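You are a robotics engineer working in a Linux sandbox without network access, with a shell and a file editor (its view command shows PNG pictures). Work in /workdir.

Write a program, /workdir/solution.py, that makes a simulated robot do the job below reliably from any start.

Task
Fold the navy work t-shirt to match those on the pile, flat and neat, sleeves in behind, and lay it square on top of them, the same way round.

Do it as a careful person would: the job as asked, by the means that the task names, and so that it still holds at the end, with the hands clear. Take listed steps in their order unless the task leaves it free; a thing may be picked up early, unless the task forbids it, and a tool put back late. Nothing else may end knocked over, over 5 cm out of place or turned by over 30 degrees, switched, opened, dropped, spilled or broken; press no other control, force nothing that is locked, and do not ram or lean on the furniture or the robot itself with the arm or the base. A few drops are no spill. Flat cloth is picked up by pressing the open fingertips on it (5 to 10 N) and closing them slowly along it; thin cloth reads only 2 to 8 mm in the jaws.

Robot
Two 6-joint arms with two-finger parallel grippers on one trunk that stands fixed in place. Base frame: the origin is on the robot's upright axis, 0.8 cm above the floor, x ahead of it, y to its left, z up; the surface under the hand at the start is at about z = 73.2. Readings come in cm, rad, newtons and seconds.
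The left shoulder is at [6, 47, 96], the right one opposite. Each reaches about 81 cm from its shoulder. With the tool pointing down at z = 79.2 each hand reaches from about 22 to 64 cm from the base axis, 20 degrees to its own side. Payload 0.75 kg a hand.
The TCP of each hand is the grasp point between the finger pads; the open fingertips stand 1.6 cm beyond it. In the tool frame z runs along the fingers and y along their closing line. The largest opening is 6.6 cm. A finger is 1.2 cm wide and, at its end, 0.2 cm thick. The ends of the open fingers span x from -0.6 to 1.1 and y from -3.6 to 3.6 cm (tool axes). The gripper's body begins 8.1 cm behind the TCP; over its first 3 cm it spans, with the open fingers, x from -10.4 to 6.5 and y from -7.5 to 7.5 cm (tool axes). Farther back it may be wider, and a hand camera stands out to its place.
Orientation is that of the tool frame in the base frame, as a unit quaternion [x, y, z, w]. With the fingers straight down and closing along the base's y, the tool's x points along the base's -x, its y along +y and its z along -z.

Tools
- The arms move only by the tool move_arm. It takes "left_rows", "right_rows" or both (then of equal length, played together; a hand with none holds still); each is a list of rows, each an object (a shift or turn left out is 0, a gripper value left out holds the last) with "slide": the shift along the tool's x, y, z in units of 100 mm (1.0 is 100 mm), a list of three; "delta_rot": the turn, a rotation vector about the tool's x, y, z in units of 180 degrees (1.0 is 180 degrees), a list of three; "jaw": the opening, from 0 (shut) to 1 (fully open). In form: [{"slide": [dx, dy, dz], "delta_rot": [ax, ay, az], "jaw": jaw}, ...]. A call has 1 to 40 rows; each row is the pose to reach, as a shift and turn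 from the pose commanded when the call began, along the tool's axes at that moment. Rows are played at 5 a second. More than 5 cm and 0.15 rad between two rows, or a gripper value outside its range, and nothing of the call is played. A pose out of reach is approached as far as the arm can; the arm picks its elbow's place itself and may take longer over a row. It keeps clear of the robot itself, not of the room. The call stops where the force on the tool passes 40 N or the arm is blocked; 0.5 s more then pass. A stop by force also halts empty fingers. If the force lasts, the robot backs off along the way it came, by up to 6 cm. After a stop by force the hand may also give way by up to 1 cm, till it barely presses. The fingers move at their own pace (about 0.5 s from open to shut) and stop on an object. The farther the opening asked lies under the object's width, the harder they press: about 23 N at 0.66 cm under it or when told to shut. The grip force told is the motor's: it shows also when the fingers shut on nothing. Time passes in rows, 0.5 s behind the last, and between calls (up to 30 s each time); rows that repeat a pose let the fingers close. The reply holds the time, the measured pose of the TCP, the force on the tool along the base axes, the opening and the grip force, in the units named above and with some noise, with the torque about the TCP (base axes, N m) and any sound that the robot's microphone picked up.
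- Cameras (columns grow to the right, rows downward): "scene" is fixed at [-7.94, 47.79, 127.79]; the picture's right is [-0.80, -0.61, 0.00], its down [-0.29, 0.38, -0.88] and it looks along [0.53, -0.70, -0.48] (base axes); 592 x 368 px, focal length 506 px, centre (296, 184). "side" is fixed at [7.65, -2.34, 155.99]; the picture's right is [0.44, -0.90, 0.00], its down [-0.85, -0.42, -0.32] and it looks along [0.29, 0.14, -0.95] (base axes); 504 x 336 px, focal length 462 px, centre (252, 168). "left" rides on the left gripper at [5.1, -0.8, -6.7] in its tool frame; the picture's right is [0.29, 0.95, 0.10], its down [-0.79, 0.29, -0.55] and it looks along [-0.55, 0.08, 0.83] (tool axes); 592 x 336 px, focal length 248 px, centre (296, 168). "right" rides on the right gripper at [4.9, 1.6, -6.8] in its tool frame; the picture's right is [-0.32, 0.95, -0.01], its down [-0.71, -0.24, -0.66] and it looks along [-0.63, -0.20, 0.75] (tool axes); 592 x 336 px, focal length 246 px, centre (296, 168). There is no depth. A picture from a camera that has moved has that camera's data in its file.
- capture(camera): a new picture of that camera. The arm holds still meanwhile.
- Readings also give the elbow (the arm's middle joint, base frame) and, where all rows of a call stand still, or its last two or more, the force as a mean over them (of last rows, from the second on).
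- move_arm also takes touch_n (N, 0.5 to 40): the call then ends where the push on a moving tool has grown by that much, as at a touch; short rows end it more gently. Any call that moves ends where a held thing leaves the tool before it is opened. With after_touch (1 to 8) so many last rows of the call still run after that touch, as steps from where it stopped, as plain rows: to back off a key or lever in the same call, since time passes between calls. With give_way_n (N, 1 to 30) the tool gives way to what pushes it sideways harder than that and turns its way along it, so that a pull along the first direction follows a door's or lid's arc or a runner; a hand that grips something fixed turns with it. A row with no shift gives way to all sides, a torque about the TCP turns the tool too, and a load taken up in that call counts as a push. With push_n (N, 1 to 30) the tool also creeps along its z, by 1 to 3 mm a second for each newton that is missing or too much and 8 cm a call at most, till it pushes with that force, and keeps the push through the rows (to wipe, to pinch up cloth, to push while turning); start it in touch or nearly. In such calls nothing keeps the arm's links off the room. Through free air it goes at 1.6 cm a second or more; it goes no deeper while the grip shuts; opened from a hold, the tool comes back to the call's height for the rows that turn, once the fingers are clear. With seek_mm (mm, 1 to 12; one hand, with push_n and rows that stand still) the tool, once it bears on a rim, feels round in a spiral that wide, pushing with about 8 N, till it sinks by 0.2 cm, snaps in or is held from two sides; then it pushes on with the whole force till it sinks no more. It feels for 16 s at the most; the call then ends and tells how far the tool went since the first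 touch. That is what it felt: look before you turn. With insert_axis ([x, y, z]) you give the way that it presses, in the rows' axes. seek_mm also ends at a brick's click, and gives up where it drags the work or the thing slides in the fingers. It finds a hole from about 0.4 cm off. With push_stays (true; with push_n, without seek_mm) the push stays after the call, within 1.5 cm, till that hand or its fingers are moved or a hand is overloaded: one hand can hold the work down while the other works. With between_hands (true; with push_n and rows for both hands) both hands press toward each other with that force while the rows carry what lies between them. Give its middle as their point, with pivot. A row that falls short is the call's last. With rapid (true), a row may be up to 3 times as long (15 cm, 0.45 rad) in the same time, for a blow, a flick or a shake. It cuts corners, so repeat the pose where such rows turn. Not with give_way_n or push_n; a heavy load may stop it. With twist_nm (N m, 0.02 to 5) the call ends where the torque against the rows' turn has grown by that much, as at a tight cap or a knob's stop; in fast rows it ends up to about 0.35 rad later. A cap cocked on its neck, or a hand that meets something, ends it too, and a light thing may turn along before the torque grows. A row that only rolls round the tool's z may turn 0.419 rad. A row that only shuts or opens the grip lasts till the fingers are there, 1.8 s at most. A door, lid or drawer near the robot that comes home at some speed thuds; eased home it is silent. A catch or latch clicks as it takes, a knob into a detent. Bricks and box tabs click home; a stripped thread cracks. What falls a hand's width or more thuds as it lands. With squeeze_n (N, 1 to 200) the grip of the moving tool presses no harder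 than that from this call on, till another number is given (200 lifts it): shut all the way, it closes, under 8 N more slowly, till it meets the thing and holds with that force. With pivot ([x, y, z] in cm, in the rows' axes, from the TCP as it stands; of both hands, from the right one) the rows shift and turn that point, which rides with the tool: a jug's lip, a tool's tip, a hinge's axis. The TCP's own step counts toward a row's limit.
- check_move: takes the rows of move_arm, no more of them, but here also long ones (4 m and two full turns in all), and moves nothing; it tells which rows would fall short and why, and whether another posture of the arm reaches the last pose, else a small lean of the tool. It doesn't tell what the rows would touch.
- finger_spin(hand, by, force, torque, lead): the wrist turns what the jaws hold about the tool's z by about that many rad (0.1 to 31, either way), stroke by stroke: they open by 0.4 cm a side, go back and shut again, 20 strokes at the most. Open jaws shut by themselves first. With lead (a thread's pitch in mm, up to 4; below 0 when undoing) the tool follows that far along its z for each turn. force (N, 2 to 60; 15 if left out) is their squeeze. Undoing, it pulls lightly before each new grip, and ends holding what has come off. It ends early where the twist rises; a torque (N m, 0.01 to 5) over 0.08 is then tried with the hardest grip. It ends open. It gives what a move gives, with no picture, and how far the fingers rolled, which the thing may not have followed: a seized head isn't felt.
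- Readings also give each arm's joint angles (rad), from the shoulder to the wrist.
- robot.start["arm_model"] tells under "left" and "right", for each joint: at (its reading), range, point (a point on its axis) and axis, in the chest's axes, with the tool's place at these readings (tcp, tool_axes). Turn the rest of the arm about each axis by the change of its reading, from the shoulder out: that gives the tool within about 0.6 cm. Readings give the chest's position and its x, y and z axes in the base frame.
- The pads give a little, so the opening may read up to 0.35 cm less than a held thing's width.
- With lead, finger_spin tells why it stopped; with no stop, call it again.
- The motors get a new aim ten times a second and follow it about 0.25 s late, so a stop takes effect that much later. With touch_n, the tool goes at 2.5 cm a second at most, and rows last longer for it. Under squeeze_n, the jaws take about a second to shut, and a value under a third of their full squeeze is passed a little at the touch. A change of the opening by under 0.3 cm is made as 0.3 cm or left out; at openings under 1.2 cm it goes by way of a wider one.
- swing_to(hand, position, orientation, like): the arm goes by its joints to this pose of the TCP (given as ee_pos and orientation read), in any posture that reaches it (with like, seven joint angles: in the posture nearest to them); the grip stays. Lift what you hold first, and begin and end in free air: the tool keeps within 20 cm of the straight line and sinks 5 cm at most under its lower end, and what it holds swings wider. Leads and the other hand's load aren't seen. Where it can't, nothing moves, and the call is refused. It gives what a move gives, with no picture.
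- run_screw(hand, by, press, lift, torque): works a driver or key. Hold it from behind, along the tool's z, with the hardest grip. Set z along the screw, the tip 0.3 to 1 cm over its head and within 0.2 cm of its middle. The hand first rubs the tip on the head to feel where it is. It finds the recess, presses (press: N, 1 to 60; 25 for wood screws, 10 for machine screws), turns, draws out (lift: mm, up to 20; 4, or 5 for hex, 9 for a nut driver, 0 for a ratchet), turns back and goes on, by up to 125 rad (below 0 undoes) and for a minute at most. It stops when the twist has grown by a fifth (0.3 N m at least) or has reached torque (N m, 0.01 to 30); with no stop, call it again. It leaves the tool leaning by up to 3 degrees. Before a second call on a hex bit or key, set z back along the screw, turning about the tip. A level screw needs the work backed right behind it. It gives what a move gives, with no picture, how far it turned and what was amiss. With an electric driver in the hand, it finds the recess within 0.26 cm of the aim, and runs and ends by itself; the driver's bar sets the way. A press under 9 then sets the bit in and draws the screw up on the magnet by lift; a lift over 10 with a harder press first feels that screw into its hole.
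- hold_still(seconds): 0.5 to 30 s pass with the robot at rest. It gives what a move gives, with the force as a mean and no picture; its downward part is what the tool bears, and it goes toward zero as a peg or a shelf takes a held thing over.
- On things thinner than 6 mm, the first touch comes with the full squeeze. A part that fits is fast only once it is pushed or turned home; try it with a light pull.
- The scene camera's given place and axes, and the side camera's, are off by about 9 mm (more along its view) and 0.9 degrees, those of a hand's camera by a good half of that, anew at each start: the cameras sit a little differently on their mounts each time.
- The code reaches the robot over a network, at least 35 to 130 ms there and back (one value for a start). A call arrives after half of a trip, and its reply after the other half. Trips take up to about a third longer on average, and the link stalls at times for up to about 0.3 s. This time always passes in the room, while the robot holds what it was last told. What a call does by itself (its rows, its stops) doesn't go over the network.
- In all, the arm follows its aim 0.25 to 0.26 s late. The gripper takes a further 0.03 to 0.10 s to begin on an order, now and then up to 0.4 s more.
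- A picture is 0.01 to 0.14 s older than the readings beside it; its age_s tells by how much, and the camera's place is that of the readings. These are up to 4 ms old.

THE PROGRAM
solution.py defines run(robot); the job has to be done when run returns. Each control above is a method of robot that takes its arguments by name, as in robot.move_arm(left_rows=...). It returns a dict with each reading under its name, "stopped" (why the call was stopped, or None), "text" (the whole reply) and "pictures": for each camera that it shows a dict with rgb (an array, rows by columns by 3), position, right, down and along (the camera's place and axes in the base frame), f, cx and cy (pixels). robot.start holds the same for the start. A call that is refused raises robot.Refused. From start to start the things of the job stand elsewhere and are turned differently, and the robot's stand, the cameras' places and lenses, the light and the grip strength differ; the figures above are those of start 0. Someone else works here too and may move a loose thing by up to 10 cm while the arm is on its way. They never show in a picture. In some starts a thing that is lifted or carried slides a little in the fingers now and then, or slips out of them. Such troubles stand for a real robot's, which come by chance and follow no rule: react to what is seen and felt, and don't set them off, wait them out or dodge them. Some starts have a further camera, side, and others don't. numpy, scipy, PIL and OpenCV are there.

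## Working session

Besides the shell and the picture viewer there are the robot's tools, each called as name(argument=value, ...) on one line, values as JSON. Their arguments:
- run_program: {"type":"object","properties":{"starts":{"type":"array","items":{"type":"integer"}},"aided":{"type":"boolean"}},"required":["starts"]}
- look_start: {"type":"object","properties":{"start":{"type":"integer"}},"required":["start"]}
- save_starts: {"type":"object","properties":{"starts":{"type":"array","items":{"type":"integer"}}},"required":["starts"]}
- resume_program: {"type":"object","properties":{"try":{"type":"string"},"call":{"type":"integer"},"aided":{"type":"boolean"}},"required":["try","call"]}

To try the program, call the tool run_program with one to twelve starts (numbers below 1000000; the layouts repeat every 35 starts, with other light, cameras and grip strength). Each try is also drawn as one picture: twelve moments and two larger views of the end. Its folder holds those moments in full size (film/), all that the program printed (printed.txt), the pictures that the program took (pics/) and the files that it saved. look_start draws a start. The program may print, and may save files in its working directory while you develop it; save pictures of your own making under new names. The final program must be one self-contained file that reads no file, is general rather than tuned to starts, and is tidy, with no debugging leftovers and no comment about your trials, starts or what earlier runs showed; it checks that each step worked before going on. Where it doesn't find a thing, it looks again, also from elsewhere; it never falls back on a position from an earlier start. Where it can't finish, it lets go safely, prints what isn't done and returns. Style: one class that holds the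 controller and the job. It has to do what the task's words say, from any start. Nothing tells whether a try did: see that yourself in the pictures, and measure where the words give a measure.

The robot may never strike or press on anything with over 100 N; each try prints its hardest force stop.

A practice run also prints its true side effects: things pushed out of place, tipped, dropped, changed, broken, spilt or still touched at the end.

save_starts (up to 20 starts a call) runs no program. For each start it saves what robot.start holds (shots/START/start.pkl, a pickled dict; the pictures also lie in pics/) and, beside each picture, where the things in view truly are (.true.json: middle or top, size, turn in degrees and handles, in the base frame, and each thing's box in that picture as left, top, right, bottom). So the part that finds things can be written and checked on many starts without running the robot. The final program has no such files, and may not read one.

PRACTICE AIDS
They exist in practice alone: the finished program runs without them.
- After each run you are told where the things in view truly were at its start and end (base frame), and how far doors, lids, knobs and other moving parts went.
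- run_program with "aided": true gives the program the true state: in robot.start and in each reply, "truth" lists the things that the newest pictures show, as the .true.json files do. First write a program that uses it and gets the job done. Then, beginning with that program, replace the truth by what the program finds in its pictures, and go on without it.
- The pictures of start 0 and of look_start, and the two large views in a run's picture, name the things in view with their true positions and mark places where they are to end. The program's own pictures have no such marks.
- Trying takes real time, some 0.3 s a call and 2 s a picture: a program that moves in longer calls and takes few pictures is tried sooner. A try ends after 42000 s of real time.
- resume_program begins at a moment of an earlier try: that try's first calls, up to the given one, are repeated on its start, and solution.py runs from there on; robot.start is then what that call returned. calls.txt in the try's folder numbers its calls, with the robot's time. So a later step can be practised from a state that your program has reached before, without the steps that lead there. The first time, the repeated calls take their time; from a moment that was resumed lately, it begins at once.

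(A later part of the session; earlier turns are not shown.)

```bash
cd /workdir && wc -l src/* && cat src/1_head.py src/2_motion.py
```

```text
  146 src/1_head.py
  165 src/2_motion.py
  139 src/3_vision.py
  122 src/4_find.py
  211 src/5_job.py
   94 src/9_debug.py
    0 src/var.json
  877 total
"""Folds a crumpled t-shirt like those on the pile and lays it square on top of them.

Lengths are in cm and headings in degrees, in the base frame; heights count from the table top.
"""
import itertools

import cv2
import numpy as np
from scipy import ndimage
from scipy.optimize import least_squares
from scipy.spatial.transform import Rotation

# The robot: arm lengths, the beam that carries the arms, and points round a gripper (tool axes, from the finger tips).
HANDS = ('left', 'right')
SIDE = {'left': 1, 'right': -1}
SHOULDER = {'left': np.array([6., 47., 96.]), 'right': np.array([6., -47., 96.])}
UPPER, FORE, WRIST, TIP, ELBOW_OFFSET, REACH = 30.59, 30.0, 19.98, 1.6, 0.197, 59.2
BEAM_X, BEAM_Z = 18.2, 87.2
HULL = np.array([*itertools.product((-10.4, -2, 6.5), (-7.5, 0, 7.5), (-9.7, -12.7)),
                 *itertools.product((-4, 4), (-4, 4), (-17, -21.6))])
UP = np.array([0., 0., 1.])

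# Likely size of the errors that calibration finds. Arm: joint zeros, joint give, camera mount. Fixed camera: its pose.
ARM_DOUBT = np.r_[np.radians([.5, .5, .7, 2.5, 1.5, 3, .4, .4, 1.5, 1, .4, .4, .4]), .3, .3, .3]
FIXED_DOUBT = np.diag([.01, .01, .01, .8, .8, .8])
ERRORS = {'left': slice(0, 16), 'right': slice(16, 32), 'scene': slice(32, 38), 'side': slice(38, 44)}

# The chart, a view of the table from straight above: its columns run along x, its rows along y.
CELL, ORIGIN, CHART = 0.2, np.array([6., -80.]), (440, 750)

# The shirt, lying flat.
HEM, LENGTH, COLLAR = 46.5, 69., 14.

# The pile: its pose while the shirt is folded onto it, and the radius of its friction when it is pulled or pushed.
DOCK, PULL_RADIUS, PUSH_RADIUS = (np.array([48., -22.]), -55.), 17.3, 13.2


class Setback(Exception):
    """A step has not worked."""


def unit(v):
    return np.asarray(v, float) / max(np.linalg.norm(v), 1e-9)


def heading(angle):
    return np.array([np.cos(np.radians(angle)), np.sin(np.radians(angle))])


def bearing(v):
    return np.degrees(np.arctan2(v[1], v[0]))


def wrap(angle):
    return (angle + 180) % 360 - 180


def offset(point, angle, ahead, left=0.):
    """The place so far ahead and to the left of point, for someone who faces along angle."""
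    return np.asarray(point[:2], float) + ahead * heading(angle) + left * heading(angle + 90)


def arc(start, end, share):
    """The pose at that share of the steady shift and turn from one pose, a (place, heading), to another."""
    shift, turn = end[0] - start[0], end[1] - start[1]
    chord = share * np.sinc(share * turn / 360) / np.sinc(turn / 360) * np.linalg.norm(shift)
    return offset(start[0], bearing(shift) + (share - 1) * turn / 2, chord), start[1] + share * turn


def local(points, place, angle):
    """How far points lie ahead and to the left of a place, for someone who faces along angle."""
    return (np.asarray(points) - place) @ np.array([heading(angle), heading(angle + 90)]).T


def disk(radius):
    size = 2 * int(round(radius / CELL)) + 1
    return cv2.getStructuringElement(cv2.MORPH_ELLIPSE, (size, size))


def places(mask):
    """Where the set cells of a chart lie."""
    return ORIGIN + CELL * np.argwhere(mask)[:, ::-1]


def sample(chart, points):
    """What a chart holds at these places."""
    cells = np.clip(np.rint((np.asarray(points) - ORIGIN) / CELL).astype(int), 0, np.array(CHART) - 1)
    return chart[cells[..., 1], cells[..., 0]]


def attitude(yaw, lean=0., toward=0.):
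    """Tool axes: fingers down, turned by yaw, then leaned with the tips toward a bearing."""
    lean, toward = np.radians(lean), np.radians(toward)
    tilt = np.stack([lean * np.sin(toward), -lean * np.cos(toward), 0 * lean * toward], -1)
    turn = Rotation.from_rotvec(tilt) * Rotation.from_euler('z', yaw, degrees=True)
    return turn.as_matrix() @ np.diag([-1., 1., -1.])


def arm_shape(hand, tip, along):
    """For tools that point along these ways: wrist from the shoulder, upper arm's angle from upright, forearm's way."""
    wrist = tip - (WRIST + TIP) * along - SHOULDER[hand]
    span, out = np.linalg.norm(wrist, axis=1), np.hypot(wrist[:, 0], wrist[:, 1])
    bend = np.arccos(np.clip((span ** 2 - UPPER ** 2 - FORE ** 2) / (2 * UPPER * FORE), -1, 1))
    upper = np.arctan2(out, wrist[:, 2]) - np.arctan2(FORE * np.sin(bend), UPPER + FORE * np.cos(bend))
    return wrist, upper, np.c_[(np.sin(upper + bend) / out)[:, None] * wrist[:, :2], np.cos(upper + bend)]


def strain(hand, tip, axes, floor):
    """How far each attitude is from being usable with the finger tips at tip; 0 where it is."""
    wrist, upper, fore = arm_shape(hand, tip, axes[:, :, 2])
    pitch = np.arccos(np.clip((fore * axes[:, :, 2]).sum(1), -1, 1))
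    hull = tip + np.einsum('nij,kj->nki', axes, HULL)
    beam = np.minimum(BEAM_X - hull[..., 0], BEAM_Z - hull[..., 2]).max(1)
    over = [np.linalg.norm(wrist, axis=1) - REACH, 20 * (upper - ELBOW_OFFSET - 1.17), 10 * (pitch - 2.08), beam,
            floor + 2.0 - hull[..., 2].min(1)]
    return np.maximum(over, 0).sum(0)


def posture(hand, tip, yaw, floor, level=False, tilt=0.):
    """The least leaning attitude that reaches tip, and its strain. level keeps both fingers equally high."""
    if level:
        lean = np.arange(-40., 48.)
        toward, cost = np.full(len(lean), float(yaw)), abs(lean)
    else:
        lean, side = (g.ravel() for g in np.meshgrid(np.arange(0., 110., 2.), np.arange(-180., 180., 15.)))
        toward = bearing(tip - SHOULDER[hand]) + side
        cost = np.linalg.norm((lean * heading(toward)).T - tilt * heading(yaw), axis=1) * (1 + abs(side) / 300)
    axes = attitude(yaw, lean, toward)
    bad = strain(hand, tip, axes, floor)
    best = np.argmin(1e4 * bad + cost)
    return axes[best], bad[best]


def levers(hand, tip, axes, point):
    """How each of an arm's errors turns (rows 0 to 2) and shifts (rows 3 to 5) a point that rides on its tool."""
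    (wrist,), _, (fore,) = arm_shape(hand, tip, axes[None, :, 2])
    across = unit(np.cross(UP, wrist))
    pitch = np.cross(fore, axes[:, 2])
    pitch = unit(pitch * np.sign(pitch @ across) + 0.05 * across)
    hinges = np.array([UP, across, across, fore, pitch, axes[:, 2]])
    pivots = SHOULDER[hand] + np.array([0 * UP, 0 * UP, wrist - FORE * fore, wrist, wrist, wrist])
    joints = np.hstack([hinges, np.cross(hinges, point - pivots)]).T
    load = np.cross(hinges, tip - pivots)[:, 2] / [1, 50, 40, 10, 10, 1]
    return np.hstack([joints, (joints * load)[:, 1:5], np.kron(np.eye(2), axes)]) * ARM_DOUBT


class ShirtFolder:
    """The controller and the job."""

    def __init__(self, robot):
        self.robot = robot
        self.state = dict(robot.start)
        self.errors = np.zeros(ERRORS['side'].stop)
        self.sent = {h: self.reading(h) for h in HANDS}
        self.aim = dict(self.sent)
        self.yaw, self.tilt = dict.fromkeys(HANDS, 0.), dict.fromkeys(HANDS, 0.)
        self.table = 74.
        self.edge = self.size = self.print = self.height = self.home = self.pile = self.heap = None

    # ---------------------------------------------------------------- moving

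    def reading(self, hand):
        """The finger tips and the tool's axes as the motors tell them."""
        axes = Rotation.from_quat(self.state[hand + '_orientation']).as_matrix()
        return np.array(self.state[hand + '_ee_pos']) + TIP * axes[:, 2], axes

    def amend(self, hand, pose, sign):
        """Turns a pose as read into the true one (sign 1), or a true one into what to ask for (sign -1)."""
        tip, axes = pose
        change = sign * levers(hand, tip, axes, tip)[:, :10] @ self.errors[ERRORS[hand]][:10]
        return tip + change[3:], Rotation.from_rotvec(change[:3]).as_matrix() @ axes

    def tip(self, hand):
        return self.amend(hand, self.reading(hand), 1)[0]

    def lag(self, hand):
        return self.aim[hand][0] - self.tip(hand)

    def holds(self, hand):
        return 0.08 < self.state[hand + '_gripper_width'] < 2

    def easy_yaw(self, hand, place, yaw):
        """The yaw nearest to the given one with which both fingers reach down to a place."""
        return min(yaw + np.arange(-60., 61., 3.),
                   key=lambda a: 1e3 * posture(hand, np.r_[place, self.table - 0.5], a, self.table, True)[1] + abs(a - yaw))

    def swing(self, hand, tip, axes, yaw):
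        """Takes an empty hand through free air to a pose."""
        pose = self.amend(hand, (np.array(tip, float), axes), -1)
        self.state.update(self.robot.swing_to(hand=hand, position=(pose[0] - TIP * pose[1][:, 2]).tolist(),
                                              orientation=Rotation.from_matrix(pose[1]).as_quat().tolist()))
        self.sent[hand], self.aim[hand], self.yaw[hand] = pose, (np.array(tip, float), axes), yaw
        self.arrived([hand])

    def arrived(self, hands):
        """Raises a setback if the last move has ended early."""
        self.rep('move', hands)  #D
        why = self.state['stopped'] or next((k for k in self.state if 'out of reach' in k), None)
        if why:
            self.state = {k: v for k, v in self.state.items() if 'out of reach' not in k}
            for hand in hands:
                self.sent[hand] = self.reading(hand)
                self.aim[hand] = self.amend(hand, self.sent[hand], 1)
            raise Setback(f'a move ended early ({why})')

    def glide(self, goals, step=4.5, jaw=None, hold=0, **options):
        """Moves along straight lines, step a row. goals: for each hand equally many (finger tips, tool axes)."""
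        paths = {h: [self.sent[h]] for h in goals}
        for poses in zip(*goals.values()):
            ends = {h: self.amend(h, pose, -1) for h, pose in zip(goals, poses)}
            moves = {h: (tip - paths[h][-1][0], Rotation.from_matrix(axes @ paths[h][-1][1].T).as_rotvec())
                     for h, (tip, axes) in ends.items()}
            count = 1 + int(max(max(np.linalg.norm(shift) / step, np.linalg.norm(turn) / 0.14) - 0.02
                                for shift, turn in moves.values()))
            for h, (shift, turn) in moves.items():
                tip, axes = paths[h][-1]
                paths[h] += [(tip + t * shift, Rotation.from_rotvec(t * turn).as_matrix() @ axes)
                             for t in np.arange(1, count + 1) / count]
        paths = {h: path[1:] + path[-1:] * hold for h, path in paths.items()}
        self.aim.update({h: poses[-1] for h, poses in goals.items()})
        grip = {} if jaw is None else {'jaw': float(jaw)}
        for first in range(0, max(map(len, paths.values())), 40):
            rows = {}
            for h, path in paths.items():
                (tip0, axes0), part = self.sent[h], path[first:first + 40]
                rows[h + '_rows'] = [
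                    {'slide': (axes0.T @ (tip - tip0 - TIP * (axes - axes0)[:, 2]) / 10).tolist(),
                     'delta_rot': (Rotation.from_matrix(axes0.T @ axes).as_rotvec() / np.pi).tolist(), **grip}
                    for tip, axes in part]
            self.state.update(self.robot.move_arm(**rows, **options))
            self.sent.update({h: path[:first + 40][-1] for h, path in paths.items()})
            self.arrived(list(goals))

    def go(self, ways, step=4.5, **options):
        """ways: for each hand equally many (x, y, height[, yaw]). The tools lean only as far as they must."""
        at = {h: np.r_[self.aim[h][0], self.yaw[h], self.tilt[h]] for h in ways}
        goals = {h: [] for h in ways}
        for points in zip(*ways.values()):
            ends = {h: np.r_[p, (at[h][3], 0)[len(p) - 3:]] + [0, 0, self.table, 0, 0] for h, p in zip(ways, points)}
            count = 1 + int(max(max(np.linalg.norm((ends[h] - at[h])[:3]) / (2 * step), abs(ends[h] - at[h])[3] / 45)
                                for h in ways))
            for h, t in itertools.product(ways, np.arange(1, count + 1) / count):
                *tip, yaw, tilt = at[h] + t * (ends[h] - at[h])
                goals[h].append((np.array(tip), posture(h, np.array(tip), yaw, self.table, tilt=tilt)[0]))
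                if (b := strain(h, np.array(tip), goals[h][-1][1][None], self.table)[0]) > 0: log('  !! strain', h, np.array(tip), b)  #D
            at = ends
        for h in ways:
            self.yaw[h], self.tilt[h] = at[h][3:]
        self.glide(goals, step, **options)

    def carry(self, ways, **options):
        """Moves the hands that hold the shirt, and checks that they still do."""
        self.go(ways, **options)
        if not all(map(self.holds, ways)):
            raise Setback('the shirt has slipped out of the fingers')

    def press(self, spots, height=0., jaw=0., level=True, force=5.):
        """Sets the finger tips down on what lies at about that height. spots: for each hand (place, yaw)."""
        poses, ways = {}, {}
        for h, (place, yaw) in spots.items():
            tip = np.r_[place, self.table + height]
            axes, bad = posture(h, tip, yaw, self.table + height, level)
            if bad > 0.8:
                raise Setback(f'the {h} hand cannot reach {np.round(place)}')
            tip += UP * max(-1.1 * axes[2, 0], 0.6 * axes[2, 0])
            above = tip + 3 * UP - 8 * axes[:, 2]
            poses[h], self.yaw[h] = (tip, axes), yaw
            ways[h] = [(above, posture(h, above, yaw, self.table, level)[0]), (tip + 2 * UP, axes)]
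        self.glide(ways, jaw=jaw)
        free = {h: self.state[h + '_force'][2] for h in spots}
        poses = {h: (tip + self.lag(h) * [0.7, 0.7, 0], axes) for h, (tip, axes) in poses.items()}
        self.glide({h: [(tip + d * UP, axes) for d in (1.6, 0.9, 0.15)] for h, (tip, axes) in poses.items()})
        for _ in range(10):
            lack = {h: force + free[h] - self.state[h + '_force'][2] for h in spots}
            deeper = {h: [(self.aim[h][0] - UP * (0.25 + min(f, 6) / 15), self.aim[h][1])]
                      for h, f in lack.items() if f > 0}
            if not deeper:
                return
            self.glide(deeper)
        raise Setback('the finger tips have met nothing')

    def pinch(self, spots, opening=1., enough=0.12, height=0.):
        """Pinches up flat cloth, till the fingers hold enough of it. spots: for each hand (place, yaw)."""
        for more in (0, 1, 2):
            self.press(spots, height, jaw=min(1, opening + 0.2 * more), force=5 + 2 * more)
            down = {h: self.aim[h] for h in spots}
            self.glide({h: [(tip + d * UP, axes) for d in (0, 0, 1, 3)] for h, (tip, axes) in down.items()},
                       jaw=0, squeeze_n=60)
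            log('PINCH', self.stage, more, {h: self.state[h + '_gripper_width'] for h in spots})  #D
            spots = {h: spots[h] for h in spots if self.state[h + '_gripper_width'] < (enough if more < 2 else 0.08)}
            if not spots:
                return
            self.glide({h: [(down[h][0] + 1.5 * UP, down[h][1])] for h in spots}, jaw=opening)
        raise Setback('a pinch has caught no cloth')

    def let_go(self, ways, opening=0.45):
        """Opens the hands and lifts them off. ways: for each hand the level shift with which it leaves."""
        goals = {}
        for h, way in ways.items():
            tip, axes = self.aim[h]
            goals[h] = [(tip, axes), (tip + np.r_[0.5 * way, 0.6], axes)]
            goals[h] += [(p, posture(h, p, self.yaw[h], self.table)[0]) for p in tip + [(*way, 2.5), (*way, 8)]]
        self.glide(goals, jaw=opening)

    def feel(self, place, height):
        """The z of the surface at a place, by touch."""
        self.press({'right': (place, 0.)}, height + 0.6, jaw=0.2, level=False)
        z = self.tip('right')[2]
        self.go({'right': [(*place, 14)]})
        return z
```

```bash
cd /workdir && cat src/3_vision.py src/4_find.py
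```

```text
    # ---------------------------------------------------------------- seeing

    def shoot(self, camera):
        """A picture, with how the robot's errors bear on the pose of its camera."""
        view = dict(self.robot.capture(camera=camera)['pictures'][camera])
        view['position'] = np.array(view['position'], float)
        view['levers'] = np.zeros((6, len(self.errors)))
        view['levers'][:, ERRORS[camera]] = (levers(camera, *self.reading(camera), view['position'])
                                             if camera in HANDS else FIXED_DOUBT)
        self.keep(view, camera)  #D
        return view

    def look(self, spots, height=40.):
        """Pictures from above. spots: for each hand the place that it is to see."""
        goals = {}
        for h, spot in spots.items():
            way = np.asarray(spot, float) - SHOULDER[h][:2]
            for lean in (15., 10., 5., 0., -6., -12.):
                out = np.linalg.norm(way) + 5 - lean / 6 - height * np.tan(np.radians(24 - lean))
                tip = np.r_[offset(SHOULDER[h], bearing(way), np.clip(out, 26, 46)), self.table + height - 8]
                tip[0] = max(tip[0], 27)
                axes = attitude(bearing(way), lean, bearing(way) + 180)
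                if strain(h, tip, axes[None], self.table)[0] == 0:
                    break
            goals[h], self.yaw[h] = [(tip, axes)], bearing(way)
        self.glide(goals, jaw=1, hold=1)
        return [self.shoot(h) for h in spots]

    def flatten(self, view, image, height):
        """Draws an image of a view onto the chart, as if all that it shows lay at that height."""
        change = view['levers'] @ self.errors
        axes = Rotation.from_rotvec(change[:3]).apply([view['right'], view['down'], view['along']])
        lens = np.array([[view['f'], 0, view['cx']], [0, view['f'], view['cy']], [0, 0, 1]])
        plane = np.c_[[CELL, 0, 0], [0, CELL, 0], np.r_[ORIGIN, self.table + height] - view['position'] - change[3:]]
        return cv2.warpPerspective(image, lens @ axes @ plane, CHART, flags=cv2.INTER_LINEAR | cv2.WARP_INVERSE_MAP)

    def colours(self, view, height):
        """Charts of where one view shows navy cloth, and where something light: the table, or the print."""
        rgb = self.flatten(view, cv2.GaussianBlur(np.float32(view['rgb']), (0, 0), 0.7), height)
        some = rgb[::6, ::6].reshape(-1, 3)
        some = some[some.min(1) > 0]
        if len(some) < 50:
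            return np.zeros((2, *rgb.shape[:2]), bool)
        white = np.median(some[some.min(1) >= np.percentile(some.min(1), 92)], 0)
        red, green, blue = cv2.split(rgb / white + np.float32(0.03))
        navy = np.uint8((blue > 1.3 * red) & (blue > 1.2 * green))
        navy = cv2.dilate(cv2.morphologyEx(navy, cv2.MORPH_OPEN, disk(CELL)), disk(CELL)) > 0
        return navy, green > 0.6

    def chart(self, views, height=0.4):
        """Charts of the cloth, of the bare table round it and of the light print on it, as the views agree on them."""
        navy, light = np.any([self.colours(view, height) for view in views], 0)
        cloth = cv2.morphologyEx(np.uint8(navy), cv2.MORPH_CLOSE, disk(0.6)) > 0
        cloth = ndimage.binary_fill_holes(cloth & ~light)
        self.show(views, height, cloth, light)  #D
        return cloth, light & ~cloth, light & cloth

    def landmarks(self, view):
        """Marks on the cloth that can be found again in other views: chart places, rays as read, descriptions."""
        grey = np.log(self.flatten(view, np.float32(view['rgb']).mean(2), 3) + 12)
        grey = np.uint8(np.clip(128 + 170 * (grey - cv2.GaussianBlur(grey, (0, 0), 12)), 0, 255))
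        near = cv2.morphologyEx(np.uint8(self.colours(view, 3)[0]), cv2.MORPH_CLOSE, np.ones((31, 31)))
        sift = cv2.SIFT_create(600, contrastThreshold=0.02)
        marks = {k.pt: cv2.KeyPoint(*k.pt, k.size, 0, k.response, k.octave)
                 for k in sift.detect(grey, cv2.dilate(near, disk(0.4)))}
        if len(marks) < 6:
            return None
        marks, looks = sift.compute(grey, list(marks.values()))
        spots = ORIGIN + CELL * np.array([k.pt for k in marks])
        rays = np.c_[spots, np.full(len(spots), self.table + 3)] - view['position']
        return spots, rays / np.linalg.norm(rays, axis=1)[:, None], np.sqrt(looks / looks.sum(1)[:, None])

    def calibrate(self, views):
        """Finds the errors of arms and cameras, and a first table height, by making the views' rays meet."""
        self.errors[:] = 0
        found = [(i, marks) for i, marks in enumerate(map(self.landmarks, views)) if marks]
        pairs = []
        for (i, (spots_i, rays_i, looks_i)), (j, (spots_j, rays_j, looks_j)) in itertools.combinations(found, 2):
            unlike = np.sqrt(np.maximum(2 - 2 * looks_i @ looks_j.T, 0))
            unlike[np.linalg.norm(spots_i[:, None] - spots_j, axis=2) > 14] = 9
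            match, (best, second) = unlike.argmin(1), np.sort(unlike, 1)[:, :2].T
            good = np.flatnonzero((best < np.minimum(0.78 * second, 0.5)) & (best == unlike.min(0)[match]))
            if len(good) >= 6:
                pairs += [(i, j, rays_i[k], rays_j[match[k]]) for k in good[::max(1, len(good) // 30)]]
        if len(pairs) < 200:
            return False
        i, j, rays_i, rays_j = map(np.array, zip(*pairs))
        effects, cameras = np.array([v['levers'] for v in views]), np.array([v['position'] for v in views])

        def meet(errors):
            change = effects @ errors
            turns, eyes = Rotation.from_rotvec(change[:, :3]), cameras + change[:, 3:]
            a, b, base = turns[i].apply(rays_i), turns[j].apply(rays_j), eyes[j] - eyes[i]
            normal, off_a, off_b = np.cross(a, b), np.cross(base, a), np.cross(base, b)
            miss = (normal * base).sum(1) / np.sqrt((off_a ** 2 + off_b ** 2).sum(1))
            return miss, eyes[i, 2] + a[:, 2] * (off_b * normal).sum(1) / (normal ** 2).sum(1)

        def costs(errors, scale):
            miss = meet(errors)[0] / scale
            return np.r_[np.sign(miss) * np.sqrt(2 * np.log1p(miss ** 2 / 2)), errors]

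        for scale in (0.05, 0.015, 0.004):
            self.errors = least_squares(costs, self.errors, args=(scale,), max_nfev=25).x
        miss, z = meet(self.errors)
        self.table = np.percentile(z[abs(miss) < 0.005], 10) - 0.6
        self.aim = {h: self.amend(h, self.sent[h], 1) for h in HANDS}
        log('calibrated', len(miss), 'inliers %.2f' % np.mean(abs(miss) < 0.008), 'z', np.percentile(z[abs(miss) < 0.005], [5, 10, 50]))  #D
        return np.mean(abs(miss) < 0.008) > 0.75

    @staticmethod
    def outline(mask):
        """The border of the largest patch of a chart, counterclockwise, a point each CELL."""
        contours = cv2.findContours(np.uint8(mask), cv2.RETR_EXTERNAL, cv2.CHAIN_APPROX_NONE)[0]
        border = max(contours, key=cv2.contourArea, default=())
        if len(border) < 200:
            raise Setback('the cloth is not in sight')
        line = ORIGIN + CELL * border[::1 if cv2.contourArea(border, True) > 0 else -1, 0]
        line = ndimage.gaussian_filter1d(line, 1, axis=0, mode='wrap')
        run = np.r_[0, np.cumsum(np.linalg.norm(np.diff(line, axis=0), axis=1))]
        return np.transpose([np.interp(np.arange(0, run[-1], CELL), run, c) for c in line.T])

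    @staticmethod
    def corners(line, bare, least):
        """The indices at which an outline turns outward by at least that angle, with bare table round it."""
        span = int(1.6 / CELL)
        before, after = line - np.roll(line, span, 0), np.roll(line, -span, 0) - line
        turn = wrap(bearing(after.T) - bearing(before.T))
        peaks = np.flatnonzero((turn > least) & (turn == ndimage.maximum_filter1d(turn, 2 * span, mode='wrap')))
        clear = sample(cv2.dilate(np.uint8(bare), disk(1.4)), line)
        return [k for k in peaks if clear.take(range(k - span, k + span), mode='wrap').mean() > 0.85]

    @staticmethod
    def patches(cloth):
        """The separate things in a chart of cloth, also where they touch, the largest first."""
        cores, count = ndimage.label(ndimage.distance_transform_edt(cloth) > 9 / CELL)
        gap, nearest = ndimage.distance_transform_edt(cores == 0, return_indices=True)
        owner = cores[tuple(nearest)] * (cloth & (gap < 25 / CELL))
        return sorted((owner == k + 1 for k in range(count)), key=np.sum, reverse=True)

    # ---------------------------------------------------------------- finding

    def find_edge(self, views):
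        """The table's near edge, as x over y."""
        cloth, bare, _ = self.chart(views, 0)
        top = cv2.morphologyEx(np.uint8(cloth | bare), cv2.MORPH_CLOSE, disk(1))
        line = self.outline(cv2.morphologyEx(top, cv2.MORPH_OPEN, disk(3)))
        ys = [y for y in range(-40, 41, 2) if np.any(abs(line[:, 1] - y) < 0.5)]
        near = np.float32([(line[abs(line[:, 1] - y) < 0.5, 0].min(), y) for y in ys])
        dx, dy, x, y = cv2.fitLine(near, cv2.DIST_L1, 0, 0.01, 0.01).ravel()
        return np.poly1d([dx / dy, x - y * dx / dy])

    @staticmethod
    def badge(marks):
        """The middle of the largest solid patch of print, if there is one."""
        labels, count = ndimage.label(cv2.morphologyEx(np.uint8(marks), cv2.MORPH_OPEN, disk(1.6)))
        return places(max((labels == k + 1 for k in range(count)), key=np.sum)).mean(0) if count else None

    def measure_pile(self, views):
        """Finds the pile, the printed patch that is all but a rectangle, and takes its measures."""
        cloth, _, marks = self.chart(views, 2.5)
        for patch in self.patches(cloth):
            points, badge = places(patch), self.badge(marks & patch)
            middle, size, angle = cv2.minAreaRect(np.float32(points))
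            if badge is None or len(points) * CELL ** 2 < 0.82 * np.prod(size) or not 1.1 < max(size) / min(size) < 1.6:
                continue
            angle += 90 * (size[0] < size[1])
            angle += 180 * ((points.mean(0) - middle) @ heading(angle) > 0)
            band = abs((points - middle) @ heading(angle)) < 10
            self.size = np.array([max(size), band.sum() * CELL ** 2 / 20])
            self.pile = np.array(middle), wrap(angle)
            self.print = local(places(marks & patch)[::12], *self.pile)
            log('pile', self.pile, self.size, local(badge, *self.pile), len(self.print))  #D
            return True
        return False

    @staticmethod
    def match(terms, middle, angle):
        """The pose, near the given one, at which sets of points cover most of their charts, and that sum of shares."""
        terms = [(cv2.GaussianBlur(np.float32(chart), (0, 0), 2), points) for chart, points in terms]
        for step, count in ((0.8, 18), (0.15, 8)):
            grid = middle + step * np.array(list(itertools.product(range(-count, count + 1), repeat=2)))
            fits = []
            for a in angle + 2 * step * np.arange(-count, count + 1):
                turn = np.array([heading(a), heading(a + 90)])
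                score = sum(sample(chart, grid[:, None] + points @ turn).mean(1) for chart, points in terms)
                fits.append((score.max(), a, grid[score.argmax()]))
            fit, angle, middle = max(fits, key=lambda f: f[0])
        return middle, angle, fit

    def match_pile(self, views, middle, angle, height=2.5):
        """The pose, near the given one, at which the pile's rim and print fit the pictures best, and how well."""
        cloth, bare, marks = self.chart(views, height)
        t = np.linspace(-0.85, 0.85, 12)
        rim = np.concatenate([np.c_[t, 0 * t + s][:, ::d] for s in (-1, 1) for d in (1, -1)])
        outward = np.trunc(rim)
        rim = rim * self.size / 2
        collar = outward[:, 0] > 0
        inner = np.r_[rim - outward * np.where(collar, 4.5, 0.6)[:, None], rim * 0.5]
        middle, angle, fit = self.match([(bare, rim + outward * 0.6), (cloth - 2. * bare - 1, inner), (marks, self.print)], middle, angle)
        self.dots([offset(middle, angle, *(self.size / 2 * s)) for s in ((1, 1), (1, -1), (-1, -1), (-1, 1))], closed=True)  #D
        return middle, angle, fit

    def beside_pile(self, cloth, margin=2.):
        """A chart of cloth without the pile."""
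        corners = [offset(*self.pile, *((self.size / 2 + margin) * s)) for s in ((1, 1), (1, -1), (-1, -1), (-1, 1))]
        labels, _ = ndimage.label(cv2.fillConvexPoly(np.uint8(cloth), np.int32((corners - ORIGIN) / CELL), 0))
        return labels == 1 + np.bincount(labels.ravel(), minlength=2)[1:].argmax()

    def hem_corners(self, views):
        """The two corners of the heap that lie toward the robot, far apart: for each hand its own."""
        cloth, bare, _ = self.chart(views)
        line = self.outline(self.beside_pile(cloth))
        corners = line[self.corners(line, bare, 42)]
        self.dots(corners, (0, 255, 255))  #D
        pairs = [(a, b) for a, b in itertools.permutations(corners, 2)
                 if HEM / 2 < np.linalg.norm(a - b) < HEM + 2 and abs(bearing(a - b) - 90) < 70
                 and max((line - a) @ heading(bearing(a - b) + 90)) < 6]
        if not pairs:
            raise Setback('the corners of the hem are not in sight')
        return dict(zip(HANDS, min(pairs, key=lambda pair: sum(p[0] - self.edge(p[1]) for p in pair)
                                   - 0.7 * np.linalg.norm(pair[0] - pair[1]))))

    def waist(self, views, corners):
        """On the shirt laid with its hem flat: where the fold across meets each side. corners are guesses."""
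        line = self.outline(self.beside_pile(self.chart(views)[0], 0.5))
        ends, axis = {}, bearing(corners['left'] - corners['right']) - 90
        for h, corner in corners.items():
            ahead, out = (local(line, corner, axis) * (1, SIDE[h])).T
            hem = ahead[(abs(ahead) < 8) & (abs(out + 5.5) < 3)]
            if len(hem) < 15:
                raise Setback('the hem is not in sight')
            fold = np.median(hem) - var('d', 32.)
            side = out[(abs(ahead - fold - 8) < 6) & (abs(out) < 7)]
            if len(side) < 15:
                raise Setback('the side of the shirt is not in sight')
            ends[h] = offset(corner, axis, fold, (np.median(side) - var('win', 2.2)) * SIDE[h])
            log('waist', h, 'hem %.1f +-%.1f side %.1f +-%.1f' % (np.median(hem), np.std(hem), np.median(side), np.std(side)), ends[h])  #D
        self.dots(ends.values())  #D
        return ends

    def fold_line(self, views, neck, corner):
        """On the shirt folded in half: the collar's left tip and the ends of the left fold. neck and corner are guesses."""
        cloth, bare, _ = self.chart(views)
        line = self.outline(cloth)
        corners = self.corners(line, bare, 30)
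        self.dots(line[corners], (0, 255, 255))  #D
        near = np.flatnonzero(np.linalg.norm(line - neck - (-3, COLLAR / 2 + 1), axis=1) < 10)
        ends = [k for k in corners if np.linalg.norm(line[k] - corner) < 12]
        if not len(near) or not ends:
            raise Setback('collar and fold are not both in sight')
        a = near[np.argmin(line[near] @ heading(5))]
        end = max(ends, key=lambda k: line[k] @ heading(55))
        fold = line.take(range(end, end - int(20 / CELL), -1), 0, mode='wrap')
        k = np.argmax(np.linalg.norm(fold - line[end], axis=1) > (HEM - self.size[1]) / 2 + var('hm', 0.5))
        axis = bearing(fold[k + 25] - fold[k - 25]) + 90
        shoulder = offset(line[a], axis, 3.8 + var('sin', 3.), (self.size[1] - COLLAR) / 2 + var('sh', -0.3))
        waist = offset(fold[k], axis, -var('hin', 2.5))
        self.dots([line[a], line[end], shoulder, waist])  #D
        log('fold line', line[a], line[end], shoulder, waist, 'axis %.1f' % axis, 'waist from tip', local(fold[k], line[a], axis))  #D
        return line[a], shoulder, waist
```

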